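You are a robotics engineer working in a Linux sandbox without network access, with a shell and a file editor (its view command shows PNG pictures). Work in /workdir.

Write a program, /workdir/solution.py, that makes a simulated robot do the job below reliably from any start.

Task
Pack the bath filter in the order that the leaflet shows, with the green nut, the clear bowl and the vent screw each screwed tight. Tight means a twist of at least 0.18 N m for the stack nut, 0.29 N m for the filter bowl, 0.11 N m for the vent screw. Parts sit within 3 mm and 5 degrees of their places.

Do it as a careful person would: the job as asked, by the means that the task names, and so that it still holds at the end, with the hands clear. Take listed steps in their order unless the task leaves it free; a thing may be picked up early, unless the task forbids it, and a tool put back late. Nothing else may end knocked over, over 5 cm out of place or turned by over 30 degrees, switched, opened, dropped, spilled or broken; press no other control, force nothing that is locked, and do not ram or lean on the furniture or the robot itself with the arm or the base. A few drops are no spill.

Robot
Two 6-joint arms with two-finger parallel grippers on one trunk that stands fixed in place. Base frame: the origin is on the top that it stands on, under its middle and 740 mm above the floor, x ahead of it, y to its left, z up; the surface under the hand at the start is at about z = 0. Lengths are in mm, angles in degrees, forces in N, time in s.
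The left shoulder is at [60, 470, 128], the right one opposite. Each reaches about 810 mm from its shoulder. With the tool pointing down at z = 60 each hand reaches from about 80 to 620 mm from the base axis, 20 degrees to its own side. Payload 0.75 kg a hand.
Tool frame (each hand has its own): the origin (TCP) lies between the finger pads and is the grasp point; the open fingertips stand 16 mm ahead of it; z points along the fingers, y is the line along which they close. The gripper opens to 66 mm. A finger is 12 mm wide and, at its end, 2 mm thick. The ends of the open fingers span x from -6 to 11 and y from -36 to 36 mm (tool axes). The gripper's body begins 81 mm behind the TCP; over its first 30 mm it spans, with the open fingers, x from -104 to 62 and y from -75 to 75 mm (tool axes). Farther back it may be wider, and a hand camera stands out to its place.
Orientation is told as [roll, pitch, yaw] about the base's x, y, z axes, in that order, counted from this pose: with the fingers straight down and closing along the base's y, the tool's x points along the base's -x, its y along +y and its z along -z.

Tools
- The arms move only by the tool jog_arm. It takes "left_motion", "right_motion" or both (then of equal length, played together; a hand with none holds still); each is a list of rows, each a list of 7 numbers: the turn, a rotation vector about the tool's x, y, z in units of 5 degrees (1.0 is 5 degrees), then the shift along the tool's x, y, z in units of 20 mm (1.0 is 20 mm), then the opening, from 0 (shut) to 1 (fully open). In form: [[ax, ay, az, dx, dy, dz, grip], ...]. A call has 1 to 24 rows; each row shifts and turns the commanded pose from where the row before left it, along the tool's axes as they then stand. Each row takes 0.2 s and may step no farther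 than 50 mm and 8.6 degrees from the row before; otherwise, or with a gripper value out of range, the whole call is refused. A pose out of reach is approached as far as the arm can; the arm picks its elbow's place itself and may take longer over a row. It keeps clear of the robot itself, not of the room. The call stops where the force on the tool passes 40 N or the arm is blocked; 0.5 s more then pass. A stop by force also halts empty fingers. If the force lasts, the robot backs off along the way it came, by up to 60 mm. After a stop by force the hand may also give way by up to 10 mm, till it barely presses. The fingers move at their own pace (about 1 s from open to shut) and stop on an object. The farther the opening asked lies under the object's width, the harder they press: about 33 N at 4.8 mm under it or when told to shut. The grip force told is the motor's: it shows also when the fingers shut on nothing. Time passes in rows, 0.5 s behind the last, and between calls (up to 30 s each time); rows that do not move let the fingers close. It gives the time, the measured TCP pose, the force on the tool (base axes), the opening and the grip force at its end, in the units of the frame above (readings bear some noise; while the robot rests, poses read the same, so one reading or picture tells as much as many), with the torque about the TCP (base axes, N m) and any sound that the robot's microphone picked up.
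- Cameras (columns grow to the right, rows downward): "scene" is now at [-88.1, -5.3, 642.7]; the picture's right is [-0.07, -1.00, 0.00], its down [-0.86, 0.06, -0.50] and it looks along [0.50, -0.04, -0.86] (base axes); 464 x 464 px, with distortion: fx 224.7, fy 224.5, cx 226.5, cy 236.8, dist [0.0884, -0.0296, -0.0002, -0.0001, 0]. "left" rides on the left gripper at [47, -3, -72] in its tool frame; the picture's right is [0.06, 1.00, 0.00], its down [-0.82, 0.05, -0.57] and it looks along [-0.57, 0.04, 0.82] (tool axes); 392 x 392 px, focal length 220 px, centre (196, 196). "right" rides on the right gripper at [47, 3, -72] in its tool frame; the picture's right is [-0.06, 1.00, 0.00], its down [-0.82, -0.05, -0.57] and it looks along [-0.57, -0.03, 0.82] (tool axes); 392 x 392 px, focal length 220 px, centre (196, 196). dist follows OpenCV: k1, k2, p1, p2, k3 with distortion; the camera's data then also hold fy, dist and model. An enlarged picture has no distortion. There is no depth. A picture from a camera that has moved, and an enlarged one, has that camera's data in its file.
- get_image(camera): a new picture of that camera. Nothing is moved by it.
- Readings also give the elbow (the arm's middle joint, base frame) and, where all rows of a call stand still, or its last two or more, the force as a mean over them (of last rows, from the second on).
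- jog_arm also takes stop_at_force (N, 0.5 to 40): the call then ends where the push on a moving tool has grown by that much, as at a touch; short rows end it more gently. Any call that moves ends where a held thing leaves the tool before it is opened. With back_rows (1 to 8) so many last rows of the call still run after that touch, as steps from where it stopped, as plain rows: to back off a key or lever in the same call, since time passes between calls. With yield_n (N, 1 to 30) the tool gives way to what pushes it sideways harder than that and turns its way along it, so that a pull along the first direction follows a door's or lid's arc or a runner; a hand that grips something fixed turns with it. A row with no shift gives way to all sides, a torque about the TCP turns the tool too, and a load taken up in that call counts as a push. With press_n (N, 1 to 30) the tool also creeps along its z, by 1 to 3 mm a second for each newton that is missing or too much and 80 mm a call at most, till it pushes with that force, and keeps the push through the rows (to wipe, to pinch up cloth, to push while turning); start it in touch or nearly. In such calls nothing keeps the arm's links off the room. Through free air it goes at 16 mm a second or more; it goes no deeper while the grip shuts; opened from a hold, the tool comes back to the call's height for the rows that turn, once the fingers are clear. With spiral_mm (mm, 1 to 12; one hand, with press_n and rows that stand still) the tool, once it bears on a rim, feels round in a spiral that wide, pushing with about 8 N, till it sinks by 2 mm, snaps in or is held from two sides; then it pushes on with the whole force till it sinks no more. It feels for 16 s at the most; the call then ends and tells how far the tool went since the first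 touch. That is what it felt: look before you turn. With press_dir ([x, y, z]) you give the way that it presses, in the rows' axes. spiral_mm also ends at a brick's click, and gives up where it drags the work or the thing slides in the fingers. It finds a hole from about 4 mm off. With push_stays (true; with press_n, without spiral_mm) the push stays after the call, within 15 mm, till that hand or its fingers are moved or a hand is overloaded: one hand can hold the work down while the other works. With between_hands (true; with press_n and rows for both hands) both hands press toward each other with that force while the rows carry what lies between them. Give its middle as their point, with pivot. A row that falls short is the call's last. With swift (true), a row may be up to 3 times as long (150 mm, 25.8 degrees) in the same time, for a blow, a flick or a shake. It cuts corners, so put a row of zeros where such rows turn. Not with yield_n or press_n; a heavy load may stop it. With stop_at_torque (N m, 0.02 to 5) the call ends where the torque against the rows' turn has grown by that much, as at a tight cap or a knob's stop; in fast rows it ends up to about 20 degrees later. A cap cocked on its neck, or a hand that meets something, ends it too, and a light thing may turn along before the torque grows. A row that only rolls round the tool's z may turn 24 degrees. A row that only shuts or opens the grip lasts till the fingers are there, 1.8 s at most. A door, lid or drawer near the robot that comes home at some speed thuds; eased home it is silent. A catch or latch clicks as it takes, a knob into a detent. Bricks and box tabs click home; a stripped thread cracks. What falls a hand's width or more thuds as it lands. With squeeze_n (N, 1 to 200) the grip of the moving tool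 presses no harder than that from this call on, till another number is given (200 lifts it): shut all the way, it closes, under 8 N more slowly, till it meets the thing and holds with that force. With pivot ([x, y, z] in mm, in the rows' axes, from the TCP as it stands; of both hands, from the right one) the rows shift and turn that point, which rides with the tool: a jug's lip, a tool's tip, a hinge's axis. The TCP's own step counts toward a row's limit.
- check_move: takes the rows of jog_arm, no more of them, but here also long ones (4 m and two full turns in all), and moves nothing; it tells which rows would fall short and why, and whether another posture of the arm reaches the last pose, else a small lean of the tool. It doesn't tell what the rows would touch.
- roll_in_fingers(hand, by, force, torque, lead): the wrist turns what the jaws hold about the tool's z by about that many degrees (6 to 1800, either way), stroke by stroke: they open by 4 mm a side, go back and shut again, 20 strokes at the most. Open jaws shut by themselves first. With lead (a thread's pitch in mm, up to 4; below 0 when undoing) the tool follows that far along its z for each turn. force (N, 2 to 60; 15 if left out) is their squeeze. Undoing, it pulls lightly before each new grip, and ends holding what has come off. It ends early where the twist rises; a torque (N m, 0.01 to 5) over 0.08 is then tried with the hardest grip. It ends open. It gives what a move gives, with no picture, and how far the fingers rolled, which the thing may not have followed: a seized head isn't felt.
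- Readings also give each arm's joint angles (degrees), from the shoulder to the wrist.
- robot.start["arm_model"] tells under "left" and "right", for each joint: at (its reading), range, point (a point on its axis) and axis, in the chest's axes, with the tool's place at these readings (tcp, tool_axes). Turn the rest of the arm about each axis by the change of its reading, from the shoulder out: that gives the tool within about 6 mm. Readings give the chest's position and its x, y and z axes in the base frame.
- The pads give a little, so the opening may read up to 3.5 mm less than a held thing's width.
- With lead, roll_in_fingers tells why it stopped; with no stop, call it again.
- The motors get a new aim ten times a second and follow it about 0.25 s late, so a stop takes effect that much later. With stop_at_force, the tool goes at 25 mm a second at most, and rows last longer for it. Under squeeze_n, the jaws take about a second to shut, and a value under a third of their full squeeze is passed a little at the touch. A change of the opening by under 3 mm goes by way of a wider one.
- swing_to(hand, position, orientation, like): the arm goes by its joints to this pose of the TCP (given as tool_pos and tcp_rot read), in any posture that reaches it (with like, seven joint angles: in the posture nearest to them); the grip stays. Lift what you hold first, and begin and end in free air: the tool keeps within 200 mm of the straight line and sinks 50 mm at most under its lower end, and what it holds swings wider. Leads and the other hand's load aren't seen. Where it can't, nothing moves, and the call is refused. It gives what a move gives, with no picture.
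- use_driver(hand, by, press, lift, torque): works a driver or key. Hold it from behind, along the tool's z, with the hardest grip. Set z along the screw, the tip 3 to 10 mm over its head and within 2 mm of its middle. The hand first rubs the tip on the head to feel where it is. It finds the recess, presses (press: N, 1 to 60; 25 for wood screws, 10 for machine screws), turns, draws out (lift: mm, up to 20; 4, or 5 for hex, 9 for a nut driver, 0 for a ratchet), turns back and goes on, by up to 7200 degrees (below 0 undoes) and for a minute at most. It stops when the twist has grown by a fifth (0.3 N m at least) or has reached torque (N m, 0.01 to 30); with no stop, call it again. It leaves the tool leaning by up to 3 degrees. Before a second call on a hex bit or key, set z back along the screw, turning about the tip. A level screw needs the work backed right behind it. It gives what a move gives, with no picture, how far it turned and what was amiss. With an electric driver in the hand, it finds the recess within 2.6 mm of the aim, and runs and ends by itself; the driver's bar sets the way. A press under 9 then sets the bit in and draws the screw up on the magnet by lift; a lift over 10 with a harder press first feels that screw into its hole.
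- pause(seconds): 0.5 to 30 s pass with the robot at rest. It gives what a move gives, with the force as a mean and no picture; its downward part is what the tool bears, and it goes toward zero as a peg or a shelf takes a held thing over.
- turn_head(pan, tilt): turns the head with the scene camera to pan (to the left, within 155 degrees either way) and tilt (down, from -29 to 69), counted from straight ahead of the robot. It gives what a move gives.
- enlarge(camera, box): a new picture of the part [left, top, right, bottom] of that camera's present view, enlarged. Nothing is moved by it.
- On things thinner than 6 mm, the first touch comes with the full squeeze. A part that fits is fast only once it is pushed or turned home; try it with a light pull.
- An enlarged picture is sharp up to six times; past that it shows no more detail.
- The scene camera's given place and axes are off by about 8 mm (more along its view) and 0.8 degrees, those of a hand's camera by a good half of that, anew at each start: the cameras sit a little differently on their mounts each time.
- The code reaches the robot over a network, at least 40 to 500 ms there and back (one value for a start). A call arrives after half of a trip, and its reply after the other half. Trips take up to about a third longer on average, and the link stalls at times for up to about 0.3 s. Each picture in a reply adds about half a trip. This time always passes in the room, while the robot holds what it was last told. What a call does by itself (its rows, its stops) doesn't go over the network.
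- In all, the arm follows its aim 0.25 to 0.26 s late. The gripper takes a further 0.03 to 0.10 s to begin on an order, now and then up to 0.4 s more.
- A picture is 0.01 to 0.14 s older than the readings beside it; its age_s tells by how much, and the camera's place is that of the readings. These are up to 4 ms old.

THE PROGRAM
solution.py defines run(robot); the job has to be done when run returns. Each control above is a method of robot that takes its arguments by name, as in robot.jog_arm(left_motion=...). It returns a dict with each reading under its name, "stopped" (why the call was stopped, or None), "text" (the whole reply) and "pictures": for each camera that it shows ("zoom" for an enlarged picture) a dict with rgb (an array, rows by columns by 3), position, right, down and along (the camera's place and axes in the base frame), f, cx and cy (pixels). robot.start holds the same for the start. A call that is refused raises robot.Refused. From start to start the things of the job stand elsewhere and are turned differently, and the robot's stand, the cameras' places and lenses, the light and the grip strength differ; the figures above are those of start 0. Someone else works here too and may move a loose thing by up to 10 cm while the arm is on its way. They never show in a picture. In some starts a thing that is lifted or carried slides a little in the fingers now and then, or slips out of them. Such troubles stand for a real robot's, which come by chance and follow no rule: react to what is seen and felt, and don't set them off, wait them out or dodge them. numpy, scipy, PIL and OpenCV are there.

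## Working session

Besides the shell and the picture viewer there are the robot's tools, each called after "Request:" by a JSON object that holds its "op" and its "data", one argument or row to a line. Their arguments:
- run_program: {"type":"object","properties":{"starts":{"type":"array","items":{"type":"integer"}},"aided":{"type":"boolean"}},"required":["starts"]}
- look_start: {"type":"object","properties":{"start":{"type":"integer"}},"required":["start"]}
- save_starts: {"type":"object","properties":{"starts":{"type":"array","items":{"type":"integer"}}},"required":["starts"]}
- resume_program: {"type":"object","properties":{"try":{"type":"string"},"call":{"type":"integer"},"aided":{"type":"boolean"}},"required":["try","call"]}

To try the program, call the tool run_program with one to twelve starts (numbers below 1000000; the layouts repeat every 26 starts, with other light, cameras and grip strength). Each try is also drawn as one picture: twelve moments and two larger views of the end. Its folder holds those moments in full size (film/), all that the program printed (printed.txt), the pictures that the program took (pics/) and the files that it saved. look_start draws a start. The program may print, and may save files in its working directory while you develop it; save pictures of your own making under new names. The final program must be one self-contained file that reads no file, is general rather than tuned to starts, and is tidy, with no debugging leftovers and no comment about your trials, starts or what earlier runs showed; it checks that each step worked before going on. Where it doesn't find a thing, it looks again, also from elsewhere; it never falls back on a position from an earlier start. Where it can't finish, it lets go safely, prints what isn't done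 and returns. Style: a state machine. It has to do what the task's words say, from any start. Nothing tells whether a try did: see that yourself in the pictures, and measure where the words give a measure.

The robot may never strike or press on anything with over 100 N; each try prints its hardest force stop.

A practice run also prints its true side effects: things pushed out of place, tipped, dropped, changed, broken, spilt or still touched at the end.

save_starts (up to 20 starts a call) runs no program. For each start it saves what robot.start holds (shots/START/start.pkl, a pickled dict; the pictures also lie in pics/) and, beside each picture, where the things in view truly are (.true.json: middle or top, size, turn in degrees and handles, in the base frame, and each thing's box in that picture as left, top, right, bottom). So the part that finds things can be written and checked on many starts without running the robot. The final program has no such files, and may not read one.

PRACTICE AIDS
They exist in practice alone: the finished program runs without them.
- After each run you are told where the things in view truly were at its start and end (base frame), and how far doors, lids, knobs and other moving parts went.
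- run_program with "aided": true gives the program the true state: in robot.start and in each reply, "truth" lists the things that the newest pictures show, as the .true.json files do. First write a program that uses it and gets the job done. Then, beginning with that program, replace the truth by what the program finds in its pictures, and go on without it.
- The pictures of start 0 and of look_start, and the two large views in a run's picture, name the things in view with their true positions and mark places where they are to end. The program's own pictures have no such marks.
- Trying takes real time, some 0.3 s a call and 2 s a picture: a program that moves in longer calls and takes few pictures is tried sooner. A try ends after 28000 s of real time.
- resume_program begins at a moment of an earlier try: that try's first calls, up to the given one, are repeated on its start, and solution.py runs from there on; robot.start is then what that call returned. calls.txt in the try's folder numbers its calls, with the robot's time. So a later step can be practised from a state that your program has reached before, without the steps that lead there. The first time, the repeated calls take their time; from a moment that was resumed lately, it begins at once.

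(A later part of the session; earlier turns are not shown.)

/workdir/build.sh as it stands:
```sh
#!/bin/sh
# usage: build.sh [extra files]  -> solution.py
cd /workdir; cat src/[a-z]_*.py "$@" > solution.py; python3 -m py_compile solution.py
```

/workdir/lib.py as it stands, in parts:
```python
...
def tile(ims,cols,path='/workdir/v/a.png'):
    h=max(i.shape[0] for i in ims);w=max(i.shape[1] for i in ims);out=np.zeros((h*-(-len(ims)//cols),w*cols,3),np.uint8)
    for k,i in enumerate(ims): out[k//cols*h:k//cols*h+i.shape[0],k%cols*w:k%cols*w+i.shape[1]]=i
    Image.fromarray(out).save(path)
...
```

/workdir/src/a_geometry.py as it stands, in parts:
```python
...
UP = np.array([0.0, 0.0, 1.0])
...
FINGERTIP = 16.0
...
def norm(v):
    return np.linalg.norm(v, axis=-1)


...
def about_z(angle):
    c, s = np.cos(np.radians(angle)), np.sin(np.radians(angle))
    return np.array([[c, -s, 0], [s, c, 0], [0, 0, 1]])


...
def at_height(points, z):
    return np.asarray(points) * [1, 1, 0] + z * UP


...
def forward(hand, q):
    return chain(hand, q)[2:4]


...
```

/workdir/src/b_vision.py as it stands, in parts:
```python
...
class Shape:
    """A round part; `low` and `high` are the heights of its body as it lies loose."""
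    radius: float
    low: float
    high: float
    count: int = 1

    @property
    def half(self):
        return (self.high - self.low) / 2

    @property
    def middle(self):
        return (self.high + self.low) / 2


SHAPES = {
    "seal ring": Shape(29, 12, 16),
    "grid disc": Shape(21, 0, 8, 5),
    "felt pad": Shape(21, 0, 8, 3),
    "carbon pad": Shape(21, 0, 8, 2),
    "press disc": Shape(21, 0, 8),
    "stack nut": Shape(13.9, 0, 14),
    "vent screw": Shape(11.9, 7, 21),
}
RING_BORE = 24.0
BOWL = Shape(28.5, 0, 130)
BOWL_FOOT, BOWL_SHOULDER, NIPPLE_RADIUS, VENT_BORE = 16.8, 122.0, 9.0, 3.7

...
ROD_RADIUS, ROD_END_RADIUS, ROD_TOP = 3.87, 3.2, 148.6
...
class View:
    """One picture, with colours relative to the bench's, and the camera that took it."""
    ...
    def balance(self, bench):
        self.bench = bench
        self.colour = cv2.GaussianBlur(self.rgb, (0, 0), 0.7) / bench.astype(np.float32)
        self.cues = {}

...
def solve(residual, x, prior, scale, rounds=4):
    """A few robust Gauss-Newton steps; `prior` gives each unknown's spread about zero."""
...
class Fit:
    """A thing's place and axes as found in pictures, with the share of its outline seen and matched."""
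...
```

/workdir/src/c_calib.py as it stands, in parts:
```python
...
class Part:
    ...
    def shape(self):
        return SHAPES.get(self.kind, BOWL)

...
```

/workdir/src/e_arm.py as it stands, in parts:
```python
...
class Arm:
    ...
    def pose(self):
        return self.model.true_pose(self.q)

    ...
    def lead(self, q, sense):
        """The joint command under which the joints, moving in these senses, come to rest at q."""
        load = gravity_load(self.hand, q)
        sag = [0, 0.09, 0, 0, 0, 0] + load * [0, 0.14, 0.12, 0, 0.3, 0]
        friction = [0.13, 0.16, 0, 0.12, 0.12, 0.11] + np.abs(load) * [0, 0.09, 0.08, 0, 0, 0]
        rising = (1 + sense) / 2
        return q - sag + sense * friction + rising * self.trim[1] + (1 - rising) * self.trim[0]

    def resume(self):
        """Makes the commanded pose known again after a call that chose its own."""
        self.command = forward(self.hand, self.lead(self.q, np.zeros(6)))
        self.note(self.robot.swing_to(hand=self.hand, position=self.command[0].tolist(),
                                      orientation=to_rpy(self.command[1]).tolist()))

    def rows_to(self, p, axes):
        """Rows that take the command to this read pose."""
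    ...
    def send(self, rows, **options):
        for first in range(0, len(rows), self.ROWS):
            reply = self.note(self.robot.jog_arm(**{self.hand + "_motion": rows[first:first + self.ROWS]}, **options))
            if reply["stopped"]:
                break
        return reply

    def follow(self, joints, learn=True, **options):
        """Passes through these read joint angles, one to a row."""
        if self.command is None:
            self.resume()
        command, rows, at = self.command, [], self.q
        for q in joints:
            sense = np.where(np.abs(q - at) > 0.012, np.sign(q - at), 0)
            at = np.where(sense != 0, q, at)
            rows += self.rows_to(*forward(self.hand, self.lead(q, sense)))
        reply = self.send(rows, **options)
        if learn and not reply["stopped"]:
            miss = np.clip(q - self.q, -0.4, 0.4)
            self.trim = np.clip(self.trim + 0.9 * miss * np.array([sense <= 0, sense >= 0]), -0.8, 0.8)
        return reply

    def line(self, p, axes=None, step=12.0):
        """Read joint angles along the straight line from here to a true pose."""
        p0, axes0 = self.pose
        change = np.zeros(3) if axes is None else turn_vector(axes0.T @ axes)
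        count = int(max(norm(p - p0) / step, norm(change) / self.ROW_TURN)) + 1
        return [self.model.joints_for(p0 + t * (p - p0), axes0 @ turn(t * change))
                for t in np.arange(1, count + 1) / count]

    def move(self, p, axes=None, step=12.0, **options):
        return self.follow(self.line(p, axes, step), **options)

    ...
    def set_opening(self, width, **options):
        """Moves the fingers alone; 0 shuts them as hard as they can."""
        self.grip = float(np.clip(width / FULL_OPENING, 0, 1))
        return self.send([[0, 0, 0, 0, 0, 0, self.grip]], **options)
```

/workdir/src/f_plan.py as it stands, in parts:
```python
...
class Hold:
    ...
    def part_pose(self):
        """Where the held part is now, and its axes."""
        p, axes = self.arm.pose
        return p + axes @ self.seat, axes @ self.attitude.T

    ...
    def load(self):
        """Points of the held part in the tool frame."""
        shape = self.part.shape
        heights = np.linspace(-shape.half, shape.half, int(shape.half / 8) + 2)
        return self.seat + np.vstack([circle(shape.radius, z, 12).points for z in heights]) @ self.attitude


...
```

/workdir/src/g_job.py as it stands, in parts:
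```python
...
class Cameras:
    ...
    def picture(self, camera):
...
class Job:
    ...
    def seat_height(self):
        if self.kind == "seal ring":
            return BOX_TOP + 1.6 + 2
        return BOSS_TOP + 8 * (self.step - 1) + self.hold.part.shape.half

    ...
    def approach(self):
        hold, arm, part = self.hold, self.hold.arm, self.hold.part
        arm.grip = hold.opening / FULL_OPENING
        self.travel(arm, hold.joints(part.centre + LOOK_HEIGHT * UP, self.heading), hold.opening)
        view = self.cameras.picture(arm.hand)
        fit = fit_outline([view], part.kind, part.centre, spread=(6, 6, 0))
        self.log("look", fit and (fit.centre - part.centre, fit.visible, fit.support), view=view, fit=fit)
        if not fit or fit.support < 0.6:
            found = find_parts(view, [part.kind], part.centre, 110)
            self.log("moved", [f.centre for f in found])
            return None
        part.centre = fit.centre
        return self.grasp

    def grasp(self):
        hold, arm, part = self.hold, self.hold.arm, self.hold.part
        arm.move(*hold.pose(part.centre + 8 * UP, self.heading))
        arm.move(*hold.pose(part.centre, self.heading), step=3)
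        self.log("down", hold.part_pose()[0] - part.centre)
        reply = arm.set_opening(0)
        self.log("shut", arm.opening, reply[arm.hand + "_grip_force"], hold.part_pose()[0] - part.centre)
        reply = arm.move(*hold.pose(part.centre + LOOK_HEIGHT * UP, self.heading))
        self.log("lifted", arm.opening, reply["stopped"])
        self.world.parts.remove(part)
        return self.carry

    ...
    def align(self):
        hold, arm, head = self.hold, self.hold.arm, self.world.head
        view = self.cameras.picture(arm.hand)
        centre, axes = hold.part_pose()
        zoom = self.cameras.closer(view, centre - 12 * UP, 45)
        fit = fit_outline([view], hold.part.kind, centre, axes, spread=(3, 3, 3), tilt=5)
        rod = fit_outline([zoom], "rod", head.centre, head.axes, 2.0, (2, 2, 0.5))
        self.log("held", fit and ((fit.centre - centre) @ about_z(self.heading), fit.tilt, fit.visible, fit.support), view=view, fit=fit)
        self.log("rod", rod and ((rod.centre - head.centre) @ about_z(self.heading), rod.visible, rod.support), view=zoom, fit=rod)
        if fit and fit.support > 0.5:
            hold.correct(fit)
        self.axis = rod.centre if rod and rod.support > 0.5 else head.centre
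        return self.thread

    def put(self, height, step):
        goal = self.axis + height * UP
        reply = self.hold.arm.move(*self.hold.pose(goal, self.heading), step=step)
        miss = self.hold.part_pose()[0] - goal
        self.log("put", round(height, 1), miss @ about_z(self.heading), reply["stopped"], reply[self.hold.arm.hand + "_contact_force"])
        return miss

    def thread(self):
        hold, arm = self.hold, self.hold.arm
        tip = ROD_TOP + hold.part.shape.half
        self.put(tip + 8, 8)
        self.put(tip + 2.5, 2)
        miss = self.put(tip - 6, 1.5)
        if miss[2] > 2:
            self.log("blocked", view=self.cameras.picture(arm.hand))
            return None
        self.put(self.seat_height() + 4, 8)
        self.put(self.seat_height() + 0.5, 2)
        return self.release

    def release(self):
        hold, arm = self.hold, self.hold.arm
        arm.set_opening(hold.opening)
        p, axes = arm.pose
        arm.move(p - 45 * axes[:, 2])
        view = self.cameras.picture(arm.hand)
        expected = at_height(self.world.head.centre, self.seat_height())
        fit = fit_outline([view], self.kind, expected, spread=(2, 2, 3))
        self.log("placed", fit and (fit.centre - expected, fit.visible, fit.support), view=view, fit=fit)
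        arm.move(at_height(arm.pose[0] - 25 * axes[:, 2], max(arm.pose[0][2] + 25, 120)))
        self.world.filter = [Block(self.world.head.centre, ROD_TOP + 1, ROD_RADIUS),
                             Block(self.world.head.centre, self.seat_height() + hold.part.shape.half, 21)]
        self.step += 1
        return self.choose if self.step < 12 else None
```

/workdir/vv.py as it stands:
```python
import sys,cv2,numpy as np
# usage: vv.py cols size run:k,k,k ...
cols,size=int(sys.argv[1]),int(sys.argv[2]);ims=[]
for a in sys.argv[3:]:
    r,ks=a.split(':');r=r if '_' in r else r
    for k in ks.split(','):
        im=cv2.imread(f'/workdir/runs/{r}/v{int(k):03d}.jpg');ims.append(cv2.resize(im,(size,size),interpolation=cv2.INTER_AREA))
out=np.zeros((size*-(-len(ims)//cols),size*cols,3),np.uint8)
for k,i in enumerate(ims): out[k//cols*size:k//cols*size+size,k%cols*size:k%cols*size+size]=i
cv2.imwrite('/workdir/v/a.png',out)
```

```bash
cd /workdir && cat $(ls -d runs/018*)/log.txt
```

```text
  59  116.9 == exp 0
  60  117.7 put 180 [-0.21  1.28  0.83] None (-9.70, 15.00, -5.40)
  61  123.0 y0.004 [-1.44  3.29  0.98] [-0.14  0.   -0.09] [-59.14  36.14  45.82   0.91  74.86  -2.76] [-17.  -1.  -6.]
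  62  128.4 y0.004 [-1.45  5.81  1.2 ] [-0.24  0.   -0.08] [-58.91  36.17  45.81   0.92  74.85  -2.54] [ 4. -1.  4.]
  63  133.7 y0.004 [-1.29  8.55  1.89] [-0.25 -0.   -0.09] [-58.61  36.18  45.92   0.8   74.72  -2.24] [-1. -0.  1.]
  64  139.1 y0.014 [-0.8  15.41  2.75] [-0.25  0.09 -0.08] [-57.86  36.24  45.97   0.49  74.69  -1.47] [ 7. -0.  3.]
  65  144.4 y0.014 [ 0.41 23.    3.73] [-0.16  0.27 -0.09] [-56.99  36.23  46.2    0.03  74.66  -0.55] [ 4. -0.  1.]
  66  149.8 y0.014 [ 0.7  29.16  3.7 ] [-0.17  0.26 -0.09] [-56.32  36.22  46.25  -0.24  74.63   0.14] [12.  1.  5.]
  67  155.1 y-0.004 [ 0.67 29.6   3.71] [-0.17  0.26 -0.08] [-56.27  36.24  46.22  -0.26  74.64   0.19] [-5. -0. -2.]
  68  160.5 y-0.004 [ 0.95 27.9   4.13] [-0.06  0.26 -0.09] [-56.42  36.16  46.45  -0.3   74.49   0.07] [11.  1.  5.]
  69  165.8 y-0.004 [ 0.52 25.31  3.67] [-0.06  0.26 -0.09] [-56.7   36.22  46.23  -0.19  74.65  -0.22] [-8.  0. -3.]
  70  171.2 y-0.014 [ 0.49 18.31  3.93] [-0.19  0.28 -0.18] [-57.52  36.18  46.34   0.28  74.58  -1.19] [-5.  0. -2.]
  71  176.5 y-0.014 [ 0.11 11.57  3.78] [-0.15  0.19 -0.09] [-58.24  36.13  46.39   0.54  74.48  -1.83] [ 4. -0.  0.]
  72  181.9 y-0.014 [0.11 3.5  3.69] [-0.17  0.2  -0.19] [-59.13  36.11  46.41   0.94  74.5   -2.86] [-10.   1.  -4.]
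  73  187.2 rz0.004 [-1.25  2.86  2.22] [-0.18  0.1  -0.18] [-59.2   36.3   45.73   0.97  74.88  -2.92] [-6. -0. -2.]
  74  192.6 rz0.004 [-0.84  2.56  3.01] [-0.02  0.1   0.19] [-59.18  36.23  46.03   0.8   74.65  -2.49] [-5.  0. -2.]
  75  197.9 rz0.014 [-0.64  3.01  5.  ] [-0.12 -0.    1.83] [-59.16  36.24  46.42   0.9   74.16  -0.86] [15.  0.  7.]
  76  203.3 rz0.014 [-0.82  2.8   3.99] [-0.14  0.07  3.4 ] [-59.2   36.28  46.12   0.94  74.48   0.67] [8. 1. 3.]
  77  208.6 rz-0.004 [-0.45  2.73  4.15] [-0.1   0.17  3.5 ] [-59.19  36.29  46.14   0.9   74.55   0.78] [-14.  -1.  -7.]
  78  214.0 rz-0.004 [-0.59  3.12  4.12] [-0.3   0.19  3.04] [-59.22  36.34  46.03   1.11  74.62   0.23] [-6.  1. -3.]
  79  219.3 rz-0.014 [-0.6   3.11  4.67] [-0.43  0.01  1.56] [-59.27  36.2   46.42   1.27  74.2   -1.33] [ 4. -1.  1.]
  80  224.7 rz-0.014 [-0.59  3.32  3.25] [-0.37  0.21 -0.18] [-59.23  36.31  45.93   1.18  74.8   -3.01] [-18.   0.  -8.]
  80  224.7 clock: 224.7
left_tool_pos: [370.9, -44.3, 190.9]
left_tcp_rot: [0.0, -23.0, -56.3]
left_contact_force: [-9.1, 16.0, -7.6]
left_moment: [-0.32, -0.12, -0.07]
left_width: 56.8
left_grip_force: 32.1
left_joint angles: [59.2, 36.4, 0.0, 45.9, -1.2, 74.8, 3.0]
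left_elbow: [175.0, 276.1, 334.0]
right_tool_pos: [277.9, -469.7, 318.9]
right_tcp_rot: [-0.4, 0.1, 0.3]
right_contact_force: [-0.5, 0.2, -0.7]
right_moment: [-0.02, -0.01, -0.03]
right_width: 66.0
right_grip_force: 0.1
right_joint angles: [0.5, -23.9, 0.0, 96.0, -0.4, 108.1, 0.1]
right_elbow: [-7.1, -471.0, 425.9]
left joints allow a turn about the tool's z of: [170.0, -170.0]
chest position: [0.0, 0.1, 127.9]
chest axes: [[1.0, 0.0, 0.0], [0.0, 1.0, 0.0], [0.0, 0.0, 1.0]]
head pan, tilt: [-15.0, 56.0]
  81  227.8 B [0.31 2.36 7.35] [-0.19  0.61 -0.28] [-59.26  36.83  45.69   1.01  74.9   -3.09] [19.  1.  6.]
  82  231.0 B [-0.49  2.38  6.4 ] [-0.19  0.51 -0.28] [-59.26  36.89  45.38   1.02  75.05  -3.09] [17.  0.  6.]
  83  234.1 B [1.23 2.44 8.7 ] [-0.19  0.71 -0.29] [-59.25  36.78  46.07   1.    74.67  -3.09] [22. -0.  6.]
  84  237.3 B [-0.02  2.4   6.95] [-0.2   0.51 -0.28] [-59.26  36.79  45.7    1.02  74.84  -3.09] [19. -1.  6.]
  85  240.4 B [-0.37  2.31  6.01] [-0.19  0.51 -0.28] [-59.27  36.81  45.46   1.02  75.05  -3.1 ] [17. -0.  7.]
  86  243.6 B [-0.21  2.31  6.37] [-0.1   0.5  -0.28] [-59.23  36.79  45.58   0.9   74.95  -3.03] [19. -0.  7.]
  87  246.7 B [-0.33  2.31  6.1 ] [-0.1   0.5  -0.28] [-59.23  36.8   45.49   0.9   75.02  -3.03] [18. -1.  7.]
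  88  249.9 B [-0.81  2.35  5.33] [-0.13  0.5  -0.37] [-59.24  36.89  45.16   0.94  75.26  -3.14] [18.  0.  6.]
  89  253.0 B [-0.05  2.26  6.96] [-0.13  0.5  -0.37] [-59.25  36.79  45.68   0.95  74.84  -3.16] [18.  0.  6.]
  90  256.2 B [-0.29  2.36  5.97] [-0.13  0.5  -0.37] [-59.24  36.78  45.51   0.94  75.02  -3.14] [18.  0.  7.]
  91  258.5 G [-1.54  2.43  3.78] [-0.14  0.3  -0.36] [-59.24  36.76  45.12   0.95  75.24  -3.13] [12.  0.  6.]
  92  260.9 G [-2.35  2.45  2.83] [-0.15  0.2  -0.36] [-59.24  36.83  44.8    0.96  75.39  -3.13] [14. -1.  6.]
  93  263.2 G [-2.59  2.42  3.37] [-0.15  0.2  -0.36] [-59.24  36.96  44.65   0.96  75.41  -3.13] [14. -0.  7.]
  94  265.6 G [-1.18  2.4   5.71] [-0.14  0.4  -0.37] [-59.24  36.94  45.15   0.95  75.13  -3.14] [16.  0.  5.]
  95  267.9 G [1.07 2.45 9.21] [-0.12  0.8  -0.38] [-59.23  36.98  45.76   0.92  74.88  -3.13] [21.  0.  6.]
  96  270.3 G [-0.42  2.47  6.69] [-0.13  0.6  -0.37] [-59.23  37.    45.21   0.93  75.2   -3.13] [18.  0.  6.]
  97  272.6 G [-0.17  2.45  6.36] [-0.13  0.6  -0.37] [-59.23  36.89  45.37   0.93  75.16  -3.13] [20.  1.  6.]
  98  275.0 G [-0.45  2.35  6.16] [-0.13  0.6  -0.37] [-59.24  36.96  45.19   0.94  75.27  -3.14] [19.  0.  6.]
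  99  277.3 G [-0.65  2.4   5.48] [-0.13  0.5  -0.37] [-59.24  36.85  45.27   0.94  75.19  -3.14] [17. -0.  6.]
 100  279.7 G [1.49 2.23 8.69] [-0.12  0.8  -0.38] [-59.25  36.8   46.02   0.93  74.8   -3.16] [22. -0.  6.]
```

```bash
cd /workdir && python3 - <<'E'
p='src/e_arm.py';s=open(p).read()
old=s[s.index("    def follow("):s.index("    def line(")]
new='''    def follow(self, joints, learn=0.3, **options):
        """Passes through these read joint angles, one to a row."""
        if self.command is None:
            self.resume()
        rows, at = [], self.q
        for q in joints:
            sense = np.where(np.abs(q - at) > 0.012, np.sign(q - at), 0)
            at = np.where(sense != 0, q, at)
            rows += self.rows_to(*forward(self.hand, self.lead(q, sense)))
        reply = self.send(rows, **options)
        if not reply["stopped"]:
            miss = np.clip(q - self.q, -0.4, 0.4)
            self.trim = np.clip(self.trim + learn * miss * np.array([sense < 0, sense > 0]), -0.8, 0.8)
        return reply

    def nudge(self, shift, rows=1, **options):
        """Shifts the fingertips a little by the joints that stick least; a shift in x and y alone leaves z free."""
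        def tip(q):
            p, axes = forward(self.hand, q)
            return (p + FINGERTIP * axes[:, 2])[:len(shift)]

        jacobian = np.array([(tip(self.q + 0.1 * e) - tip(self.q)) / 0.1 for e in np.eye(6)]).T
        ease = np.diag([1, 0, len(shift) == 3, 0, 1, 0]) + 1e-4 * np.eye(6)
        change = ease @ jacobian.T @ np.linalg.solve(jacobian @ ease @ jacobian.T, shift)
        return self.follow([self.q + change * (k + 1) / rows for k in range(rows)], **options)

'''
s=s.replace(old,new);open(p,'w').write(s)
p='src/g_job.py';s=open(p).read()
old=s[s.index("    def grasp("):s.index("        reply = arm.set_opening(0)")]
new='''    def miss(self, goal):
        return goal - self.hold.part_pose()[0]

    def centre_on(self, goal, tolerance=0.45):
        for _ in range(5):
            miss = self.miss(goal)[:2]
            self.log("  centre", self.miss(goal) @ about_z(self.heading))
            if norm(miss) < tolerance:
                break
            self.hold.arm.nudge(miss)

    def sink_to(self, goal):
        for _ in range(4):
            miss = self.miss(goal)
            self.log("  sink", miss @ about_z(self.heading))
            if miss[2] > -1.0:
                break
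            self.hold.arm.nudge(miss * [1, 1, 0.8], rows=int(-miss[2] / 2) + 1, learn=0.15)

    def grasp(self):
        hold, arm, part = self.hold, self.hold.arm, self.hold.part
        arm.move(*hold.pose(part.centre + 8 * UP, self.heading), step=8)
        self.sink_to(part.centre)
        self.centre_on(part.centre, 0.8)
        self.log("down", hold.part_pose()[0] - part.centre)
'''
s=s.replace(old,new)
old=s[s.index("    def thread("):s.index("    def release(")]
new='''    def thread(self):
        hold, arm = self.hold, self.hold.arm
        tip = self.axis + (ROD_TOP + hold.part.shape.half) * UP
        self.put(tip[2] + 6, 6)
        self.centre_on(tip)
        arm.nudge(self.miss(tip - 9 * UP), rows=6, learn=0)
        miss = self.miss(tip - 9 * UP)
        self.log("entered", miss @ about_z(self.heading))
        if miss[2] < -5.5:
            self.log("blocked", view=self.cameras.picture(arm.hand))
            reply = arm.send([[0, 0, 0, 0, 0, 0, 0]] * 2, press_n=6, spiral_mm=4, press_dir=(-UP @ arm.pose[1]).tolist())
            arm.command = None
            self.log(reply["text"][:400], self.miss(tip), view=self.cameras.picture(arm.hand))
            if self.miss(tip)[2] < 5:
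                return None
        seat = at_height(self.axis, self.seat_height())
        if self.miss(seat)[2] < -14:
            self.put(seat[2] + (19 if self.step == 0 else 7), 7)
        if self.step == 0:
            self.centre_on(seat)
        self.sink_to(seat)
        return self.release

'''
s=s.replace(old,new)
s=s.replace("if not fit or fit.support < 0.6:","if not fit or fit.support < 0.4:").replace("if fit and fit.support > 0.5:","if fit and fit.support > 0.3:")
open(p,'w').write(s)
E
./build.sh devrun.py
```

```text
(no output)
```

Request:
{"op": "run_program", "data": {
  "starts": [0,2]
}}

```text
start 0: the program ran to its end; ended at 137 s after 76 calls; force stops 0; side effects: none; picture: runs/019_start0/film.png
truly, at the start (base frame, mm): seal ring middle [475.0, 100.0, 14.0], turned -90.0 degrees; grid disc middle [361.0, 166.0, 4.0], turned -105.0 degrees; felt pad middle [330.0, -359.0, 4.0], turned 174.0 degrees; grid disc middle [315.0, 66.0, 4.0], turned -96.0 degrees; carbon pad middle [195.0, -247.0, 4.0], turned 160.0 degrees; grid disc middle [187.0, -43.0, 4.0], turned -109.0 degrees; felt pad middle [408.0, 93.0, 4.0], turned -14.0 degrees; grid disc middle [438.0, 181.0, 4.0], turned -64.0 degrees; carbon pad middle [419.0, -140.0, 4.0], turned -101.0 degrees; grid disc middle [239.0, 189.0, 4.0], turned 37.0 degrees; felt pad middle [210.0, -327.0, 4.0], turned 160.0 degrees; press disc middle [316.0, -238.0, 4.0], turned -115.0 degrees; stack nut middle [461.0, -17.0, 7.0], turned -99.0 degrees; filter bowl middle [455.0, -234.0, 65.0], turned -99.0 degrees; vent screw middle [254.0, 69.0, 11.0], turned -8.0 degrees; trial strip middle [333.0, 295.0, 14.0], turned -89.0 degrees
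truly, at the end (base frame, mm): seal ring middle [365.0, -51.0, 32.0], turned -89.0 degrees; grid disc middle [361.0, 166.0, 4.0], turned -105.0 degrees; felt pad middle [330.0, -359.0, 4.0], turned 174.0 degrees; carbon pad middle [195.0, -247.0, 4.0], turned 160.0 degrees; grid disc middle [190.0, 1.0, 4.0], turned -107.0 degrees; felt pad middle [408.0, 93.0, 4.0], turned -14.0 degrees; grid disc middle [438.0, 181.0, 4.0], turned -64.0 degrees; carbon pad middle [419.0, -140.0, 4.0], turned -101.0 degrees; grid disc middle [239.0, 189.0, 4.0], turned 37.0 degrees; felt pad middle [210.0, -327.0, 4.0], turned 160.0 degrees; press disc middle [316.0, -238.0, 4.0], turned -115.0 degrees; stack nut middle [461.0, -17.0, 7.0], turned -99.0 degrees; filter bowl middle [455.0, -234.0, 65.0], turned -99.0 degrees; rectifier middle [285.0, -685.0, 59.0], turned -90.0 degrees; trial strip middle [265.0, 292.0, 14.0], turned -93.0 degrees; black plug middle [158.0, -630.0, 6.0], turned -90.0 degrees
ended at step 1

start 2: the program ran to its end; ended at 301 s after 178 calls; force stops 0; side effects: none; picture: runs/019_start2/film.png
truly, at the start (base frame, mm): seal ring middle [475.0, 100.0, 14.0], turned -90.0 degrees; grid disc middle [104.0, -10.0, 4.0], turned -82.0 degrees; felt pad middle [364.0, -173.0, 4.0], turned -150.0 degrees; grid disc middle [179.0, 132.0, 4.0], turned 97.0 degrees; carbon pad middle [291.0, -222.0, 4.0], turned 111.0 degrees; grid disc middle [256.0, -14.0, 4.0], turned -32.0 degrees; felt pad middle [170.0, -123.0, 4.0], turned -105.0 degrees; grid disc middle [524.0, 198.0, 4.0], turned 54.0 degrees; carbon pad middle [66.0, -199.0, 4.0], turned -32.0 degrees; grid disc middle [419.0, 200.0, 4.0], turned 99.0 degrees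; felt pad middle [445.0, -210.0, 4.0], turned 31.0 degrees; press disc middle [438.0, -298.0, 4.0], turned -11.0 degrees; stack nut middle [339.0, 87.0, 7.0], turned -169.0 degrees; filter bowl middle [185.0, -241.0, 65.0], turned 58.0 degrees; vent screw middle [248.0, 117.0, 11.0], turned 55.0 degrees; trial strip middle [299.0, 292.0, 14.0], turned -93.0 degrees
truly, at the end (base frame, mm): seal ring middle [365.0, -49.0, 32.0], turned -88.0 degrees; grid disc middle [104.0, -10.0, 4.0], turned -82.0 degrees; felt pad middle [364.0, -173.0, 4.0], turned -150.0 degrees; grid disc middle [365.0, -50.0, 64.0], turned 100.0 degrees; carbon pad middle [291.0, -222.0, 4.0], turned 111.0 degrees; felt pad middle [365.0, -51.0, 56.0], turned -85.0 degrees; grid disc middle [524.0, 198.0, 4.0], turned 54.0 degrees; carbon pad middle [365.0, -50.0, 72.0], turned 9.0 degrees; grid disc middle [419.0, 200.0, 4.0], turned 99.0 degrees; felt pad middle [445.0, -210.0, 4.0], turned 31.0 degrees; press disc middle [438.0, -298.0, 4.0], turned -11.0 degrees; stack nut middle [339.0, 87.0, 7.0], turned -169.0 degrees; filter bowl middle [185.0, -241.0, 65.0], turned 58.0 degrees; vent screw middle [248.0, 117.0, 11.0], turned 55.0 degrees; trial strip middle [401.0, 297.0, 14.0], turned -95.0 degrees; trial strip middle [435.0, 297.0, 14.0], turned -90.0 degrees
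ended at step 5
```

```bash
cd /workdir && grep -v == runs/019_start0/log.txt | cut -c1-170 | head -150
```

```text
  50   88.6 misfit 0.40 head [367.61 -52.84   0.  ] 0.74 ((seal, [479.  96.]), (grid, [189. -44.]), (grid, [318.  64.]), (grid, [366. 164.]), (grid, [244. 187.]), (grid, 
  50   88.6 choose seal ring left [479.33  96.41  14.  ] 2.67 -61.70
  52    0.0 look ([-0.76  0.11  0.  ], 1.00, 0.76) [v1]
  53  107.0   sink [ 0.18 -0.07 -7.06]
  54  108.3   sink [-0.35 -0.75 -2.12]
  55  109.3   sink [-0.21 -0.49 -1.71]
  56  110.0   sink [-0.11 -0.53 -0.42]
  56  110.0   centre [-0.11 -0.53 -0.42]
  56  110.0 down [0.52 0.15 0.42]
  57  111.5 shut 56.80 33.20 [0.3  0.27 0.31]
  58  112.8 lifted 56.80 None
  59  116.3 carried 56.80 None [-1.14 -1.55 -0.01]
  61    0.0 held ([ 0.18 -0.5   0.48], 0.83, 0.89, 0.41) [v2]
  61    0.0 rod ([-0.14  0.01  0.02], 0.65, 0.55) [v3]
  62  117.9 put 156.60 [ 0.37 -0.32  5.06] None (10.50, -17.80, 5.60)
  62  117.9   centre [ -0.37   0.32 -11.07]
  63  118.6   centre [  0.18  -0.2  -10.46]
  64  120.4 entered [ 0.52 -0.18 -0.23]
  65  123.5 put 51.00 [-1.06  0.07 -1.68] None (2.20, -3.60, 5.10)
  65  123.5   centre [  1.06  -0.07 -17.33]
  66  124.3   centre [  0.34   0.02 -16.77]
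  66  124.3   sink [  0.34   0.02 -16.77]
  67  126.6   sink [-0.05 -0.1  -5.09]
  68  127.8   sink [-1.14  0.73 -2.78]
  69  128.7   sink [-1.12  0.81 -2.79]
  73    0.0 placed ([-0.35 -0.16  0.78], 1.00, 0.52) [v4]
  74  134.1 choose grid disc left [189.02 -44.21   4.  ] 10.00 -75.91
  76    0.0 look None [v5]
  76    0.0 moved ([191.51 -16.76   2.88])
```

```bash
cd /workdir && grep -v == runs/019_start2/log.txt | cut -c1-190 | head -150; python3 vv.py 5 380 019_start0:4,5 019_start2:5,6,7,8,9,10,11,12,13,14,15,16,17
```

```text
  49   98.9 misfit 0.47 head [368.81 -49.62   0.  ] 0.78 ((seal, [480. 101.]), (grid, [260. -13.]), (grid, [108.  -9.]), (grid, [183. 133.]), (grid, [424. 200.]), (grid, [529. 199.]), (felt,
  49   98.9 choose seal ring left [479.64 100.6   14.  ] 2.67 -61.36
  51    0.0 look ([-1.09 -0.2   0.  ], 1.00, 0.58) [v1]
  52  117.1   sink [ 0.73 -0.11 -8.13]
  53  119.1   sink [ 0.2  -0.82 -2.25]
  54  120.2   sink [-0.02  0.06 -0.89]
  54  120.2   centre [-0.02  0.06 -0.89]
  54  120.2 down [-0.05 -0.04  0.89]
  55  121.9 shut 56.60 29.60 [ 0.38 -0.16  0.91]
  56  123.4 lifted 56.60 None
  57  127.0 carried 56.60 None [-1.84  0.57  5.39]
  59    0.0 held ([ 0.84 -0.54 -2.55], 0.49, 0.90, 0.35) [v2]
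  59    0.0 rod ([-0.05  0.05 -0.15], 0.50, 0.50) [v3]
  60  129.6 put 156.60 [-0.27  1.48 -2.31] None (13.70, -24.20, 5.90)
  60  129.6   centre [ 0.27 -1.48 -3.69]
  61  130.6   centre [-0.37  0.31 -4.23]
  62  131.6   centre [ 0.46  0.2  -4.08]
  63  132.6   centre [ 0.33 -0.56 -4.79]
  64  133.5   centre [ 0.4   0.34 -5.  ]
  66  136.4 entered [ 0.04 -0.54 -1.39]
  67  140.0 put 51.00 [ 1.53  0.42 -0.61] None (1.90, -2.90, 5.00)
  67  140.0   centre [ -1.53  -0.42 -18.39]
  68  140.9   centre [  0.61  -0.54 -18.56]
  69  141.9   centre [  0.13  -0.51 -18.87]
  70  142.8   centre [  0.21  -0.33 -18.89]
  70  142.8   sink [  0.21  -0.33 -18.89]
  71  145.6   sink [-0.79 -0.16 -7.94]
  72  147.2   sink [-1.64 -0.15 -5.13]
  73  148.6   sink [-0.32 -0.1  -1.94]
  77    0.0 placed ([-0.84  0.86  0.12], 1.00, 0.54) [v4]
  78  154.0 choose grid disc left [259.55 -13.14   4.  ] 10.00 -67.56
  80    0.0 look ([-0.33  0.13  0.  ], 1.00, 0.56) [v5]
  81  158.4   sink [ 0.31 -0.14 -7.58]
  82  160.0   sink [ 0.43  0.22 -2.23]
  83  161.1   sink [ 0.3  -0.05 -0.11]
  83  161.1   centre [ 0.3  -0.05 -0.11]
  83  161.1 down [-0.07  0.3   0.11]
  84  162.4 shut 40.20 30.10 [1.16 0.21 0.58]
  85  164.0 lifted 40.20 None
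  86  167.4 carried 40.20 None [0.38 1.21 5.32]
  88    0.0 held ([ 2.32 -0.63 -2.33], 1.60, 0.77, 0.97) [v6]
  88    0.0 rod ([ 0.06 -0.16 -0.45], 0.48, 0.75) [v7]
  89  170.0 put 158.20 [ 0.66  0.42 -3.81] None (13.80, -22.40, 4.60)
  89  170.0   centre [-0.66 -0.42 -1.75]
  90  171.0   centre [-0.47 -0.3  -1.55]
  91  171.9   centre [-0.42 -0.21 -1.55]
  92  172.9   centre [ 0.36  1.   -0.71]
  93  173.9   centre [ 0.89  0.22 -0.48]
  95  176.8 entered [-1.12  0.25 -2.39]
  96  180.3 put 54.60 [ 2.04 -0.55  1.19] None (2.20, -5.90, 6.00)
  96  180.3   sink [-2.04  0.55 -7.75]
  97  181.8   sink [-1.75  0.51 -2.16]
  98  183.0   sink [ 0.17  0.37 -0.67]
 101    0.0 placed ([-0.02  0.11 -0.77], 1.00, 0.94) [v8]
 102  187.5 choose felt pad left [ 173.85 -121.92    4.  ] 10.00 -79.11
 104    0.0 look ([-0.29  0.27  0.  ], 1.00, 1.00) [v9]
 105  193.5   sink [ 0.14  0.43 -7.34]
 106  195.0   sink [ 1.18 -0.13 -1.51]
 107  196.0   sink [ 1.25 -0.23 -0.09]
 107  196.0   centre [ 1.25 -0.23 -0.09]
 108  196.9   centre [ 1.11 -0.3  -0.21]
 109  197.8   centre [-1.47 -0.09 -1.61]
 110  198.9   centre [ 0.61  0.45 -0.72]
 110  198.9 down [-0.56  0.52  0.72]
 111  200.7 shut 38.40 29.70 [-0.15  0.21  1.41]
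 112  202.4 lifted 38.40 None
 113  205.7 carried 38.40 None [ 2.55  3.01 -1.88]
 115    0.0 held None [v10]
 115    0.0 rod ([-0.33  0.25 -0.18], 0.55, 0.70) [v11]
 116  208.1 put 158.40 [0.34 0.19 0.49] None (14.20, -23.70, 4.10)
 116  208.1   centre [-0.34 -0.19 -6.31]
 117  210.1 entered [ 0.58 -0.03  1.02]
 118  213.3 put 62.60 [-0.27 -0.4  -1.49] None (2.20, -2.40, 5.10)
 118  213.3   sink [ 0.27  0.4  -5.32]
 119  214.6   sink [-0.29  0.24 -1.61]
 120  215.6   sink [-0.17  0.06 -0.61]
 123    0.0 placed ([-0.44  0.28  0.33], 1.00, 0.81) [v12]
 124  220.1 choose grid disc left [182.7  132.74   4.  ] 10.00 -70.01
 126    0.0 look ([-0.32 -0.26  0.  ], 1.00, 0.52) [v13]
 127  225.9   sink [-1.23 -0.1  -9.42]
 128  227.7   sink [-1.05  0.05 -3.38]
 129  229.0   sink [-0.68  0.51 -1.84]
 130  229.9   sink [-0.08  0.69 -0.71]
 130  229.9   centre [-0.08  0.69 -0.71]
 130  229.9 down [-0.62 -0.32  0.71]
 131  231.8 shut 37.90 29.60 [0.9  0.23 0.75]
 132  233.3 lifted 37.90 None
 133  238.2 carried 37.90 None [-0.32  0.81  7.72]
 135    0.0 held ([ 4.47 -0.5  -2.67], 4.92, 0.71, 1.00) [v14]
 135    0.0 rod ([ 0.06  0.27 -0.65], 0.44, 0.66) [v15]
 136  240.9 put 158.00 [ 0.69 -0.54 -2.51] None (12.00, -20.20, 3.10)
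 136  240.9   centre [-0.69  0.54 -2.84]
 137  241.8   centre [ 0.63  0.03 -1.94]
 138  242.9   centre [ 0.09  0.2  -4.29]
 139  244.8 entered [-1.47  0.41 -5.47]
 140  248.0 put 70.60 [ 1.85 -0.84  2.14] None (1.30, -3.90, 5.10)
 140  248.0   sink [-1.85  0.84 -8.49]
 141  249.7   sink [-1.86  0.45 -5.23]
 142  251.1   sink [-1.51  0.84 -2.24]
 143  252.3   sink [-1.75  0.88 -1.07]
 147    0.0 placed ([ 1.45 -2.78 -3.03], 1.00, 0.92) [v16]
 148  257.6 choose carbon pad left [  69.4  -198.68    4.  ] 9.83 -99.19
 150    0.0 look ([-0.3  -0.05  0.  ], 1.00, 1.00) [v17]
 151  264.6   sink [ 0.52 -0.05 -5.85]
 152  265.9   sink [-0.2  -0.15 -3.28]
 153  267.1   sink [-1.28 -0.21 -3.72]
 154  268.3   sink [-0.72 -0.51 -0.54]
 154  268.3   centre [-0.72 -0.51 -0.54]
 155  269.2   centre [-0.49 -0.58 -0.53]
 155  269.2 down [ 0.5  -0.58  0.53]
 156  270.9 shut 37.80 30.00 [-0.8   0.28  4.28]
 157  272.4 lifted 37.80 None
 158  275.7 carried 37.80 None [ 1.34  0.4  -2.77]
 160    0.0 held ([ 0.5  -0.54 -0.58], 0.42, 0.71, 1.00) [v18]
 160    0.0 rod ([-0.69  0.26 -0.16], 0.51, 0.65) [v19]
 161  278.1 put 158.40 [ 1.92 -0.02 -0.39] None (13.90, -22.00, 4.50)
 161  278.1   centre [-1.92  0.02 -5.46]
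 162  279.1   centre [-1.53  0.03 -5.04]
 163  280.1   centre [ 1.59  0.23 -5.43]
 164  281.1   centre [-0.18 -1.42 -6.41]
 165  282.0   centre [ 1.53  0.67 -5.74]
 167  285.0 entered [-0.28  0.52 -0.51]
 168  287.7 put 78.60 [ 0.4  -0.57 -0.  ] None (3.40, -5.10, 5.40)
 168  287.7   sink [-0.4   0.57 -6.84]
 169  289.3   sink [-0.42  0.45 -2.  ]
 170  290.3   sink [-0.37  0.53 -2.  ]
 171  291.5   sink [-0.47  0.6  -1.92]
 175    0.0 placed ([ 0.23 -0.05 -1.17], 1.00, 0.94) [v20]
 176  297.0 choose grid disc left [423.73 200.47   4.  ] 10.00 -36.54
 178    0.0 look ([-0.89 -0.44  0.  ], 1.00, 0.40) [v21]
 178    0.0 moved ([423.98 199.08   1.46])
```

View /workdir/v/a.png

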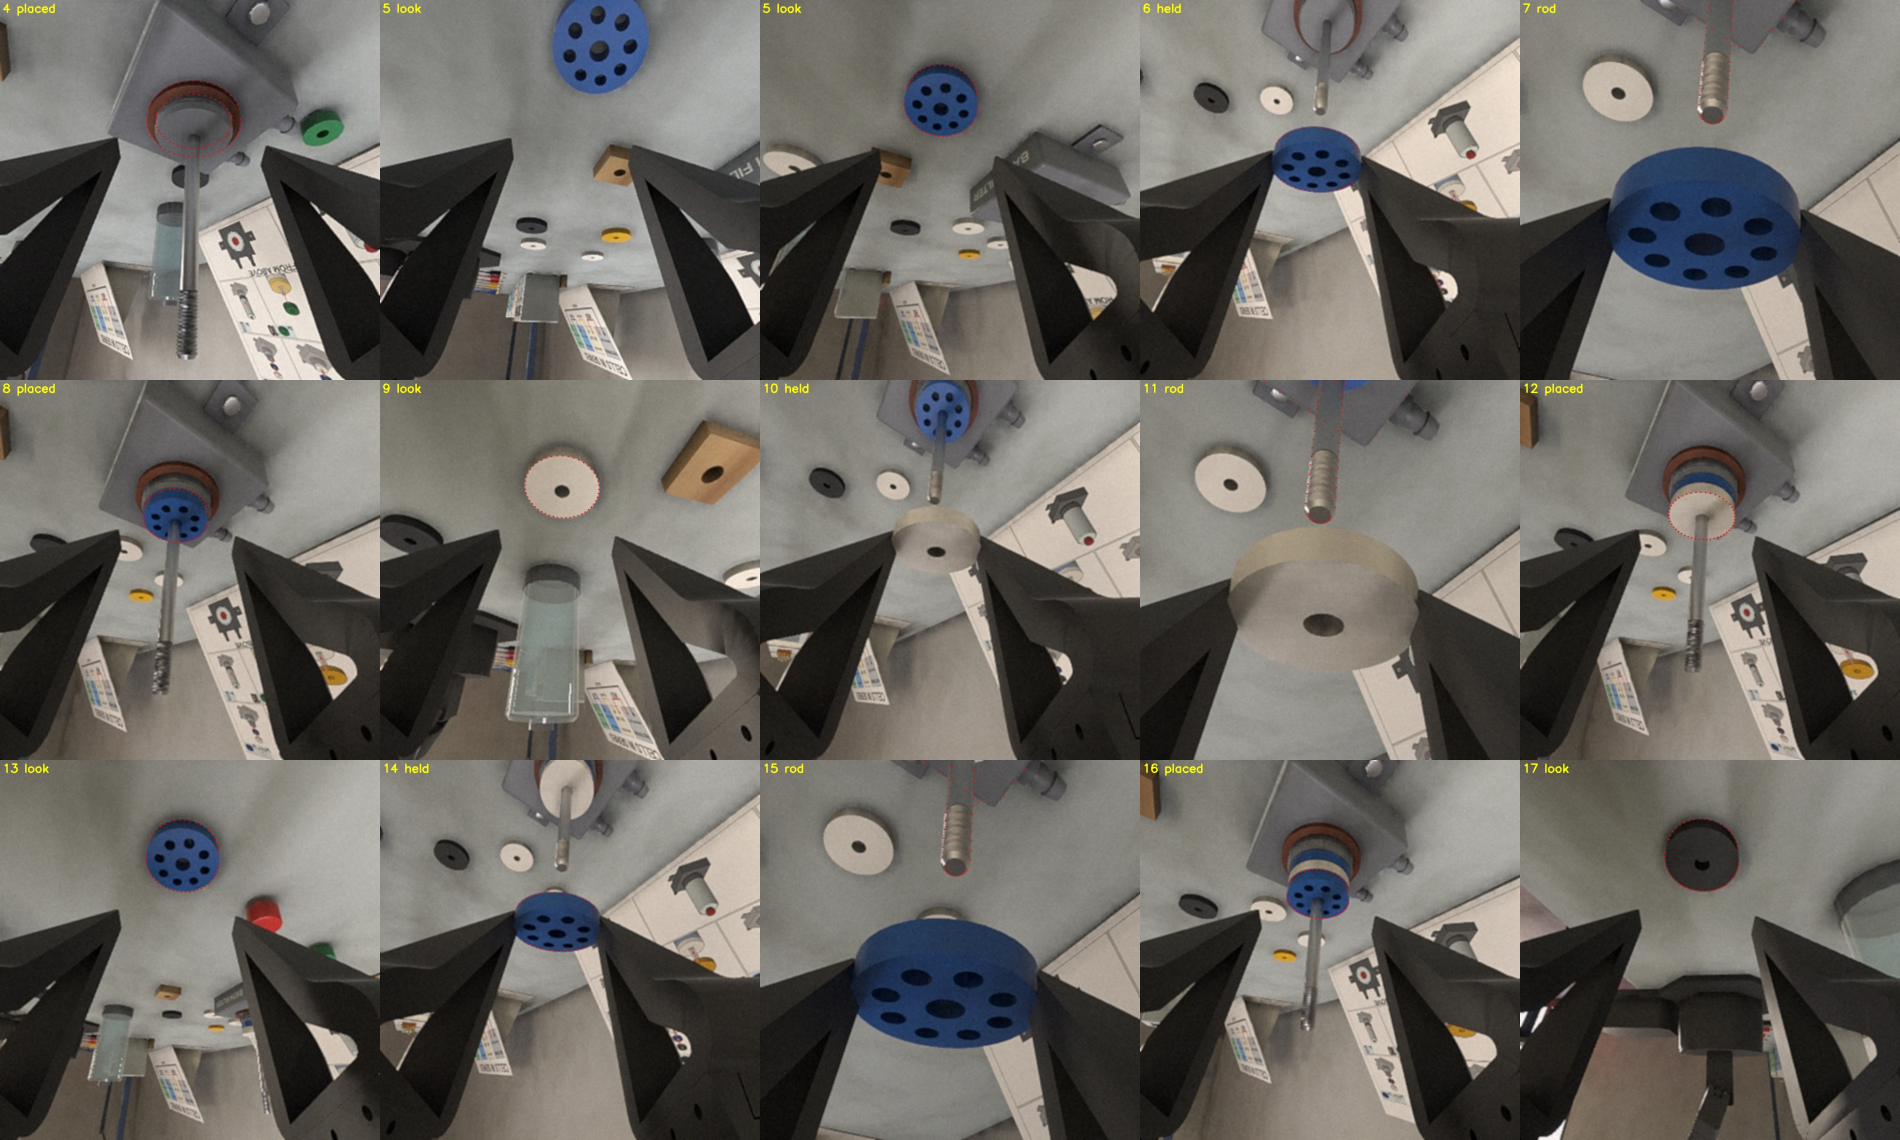

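```bash
cd /workdir && cat >> lib.py <<'E'
def getview(run,k):
    d,fits=pickle.load(open(f'/workdir/runs/{run}/v{k:03d}.pkl','rb'))
    v=View.__new__(View);v.__dict__.update(d);v.rgb=v.rgb.astype(np.float32);v.balance(v.bench)
    return v,[f and Fit(**f) for f in fits]
class _U(pickle.Unpickler):
    def persistent_load(s,k):
        if k=='robot': return None
        return globals()[k[6:]]
def getstate(run,name,n=None):
    fs=sorted(glob.glob(f'/workdir/runs/{run}/s*_{name}.pkl'))
    return [_U(open(f,'rb')).load() for f in fs]
def logged(run,tag):
    import re
    return [(int(l.split()[0]),int(re.search(r'\[v(\d+)\]',l).group(1))) for l in open(f'/workdir/runs/{run}/log.txt') if len(l.split())>2 and l.split()[2]==tag and '[v' in l]
E
python3 - <<'E'
p='/workdir/src/b_vision.py';s=open(p).read()
s=s.replace('''    high: float
    count: int = 1
''','''    high: float
    bore: float
    count: int = 1
''').replace('''"seal ring": Shape(29, 12, 16),
    "grid disc": Shape(21, 0, 8, 5),
    "felt pad": Shape(21, 0, 8, 3),
    "carbon pad": Shape(21, 0, 8, 2),
    "press disc": Shape(21, 0, 8),
    "stack nut": Shape(13.9, 0, 14),
    "vent screw": Shape(11.9, 7, 21),
}
RING_BORE = 24.0
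BOWL = Shape(28.5, 0, 130)
''','''"seal ring": Shape(29, 12, 16, 24),
    "grid disc": Shape(21, 0, 8, 4.5, 5),
    "felt pad": Shape(21, 0, 8, 4.5, 3),
    "carbon pad": Shape(21, 0, 8, 4.5, 2),
    "press disc": Shape(21, 0, 8, 4.5),
    "stack nut": Shape(13.9, 0, 14, 4.2),
    "vent screw": Shape(11.9, 7, 21, 0),
}
BOWL = Shape(28.5, 0, 130, 3.7)
''').replace("NIPPLE_RADIUS, VENT_BORE = 16.8, 122.0, 9.0, 3.7","NIPPLE_RADIUS = 16.8, 122.0, 9.0").replace("RING_BORE","shape.bore")
open(p,'w').write(s)
E
cat > t11.py <<'E'
exec(open('lib.py').read())
run=sys.argv[1]
st=getstate(run,'align');ims=[]
for (job,_,n),(c,k) in zip(st,logged(run,'rod')):
    v,f=getview(run,k);centre,axes=job.hold.part_pose()
    sh=job.hold.part.shape
    im=cv2.resize(np.clip(v.rgb*1.3,0,255).astype(np.uint8),None,fx=2,fy=2,interpolation=cv2.INTER_CUBIC)
    L=np.log(v.colour+0.08);g=np.sqrt(sum(cv2.Sobel(L[...,i],-1,1,0)**2+cv2.Sobel(L[...,i],-1,0,1)**2 for i in range(3)))
    ims+=[im[200:700],cv2.resize(np.dstack([np.clip(g*250,0,255)]*3).astype(np.uint8),None,fx=2,fy=2)[200:700]]
tile(ims[2:],2)
E
python3 t11.py 019_start2
```

```text
(no output)
```

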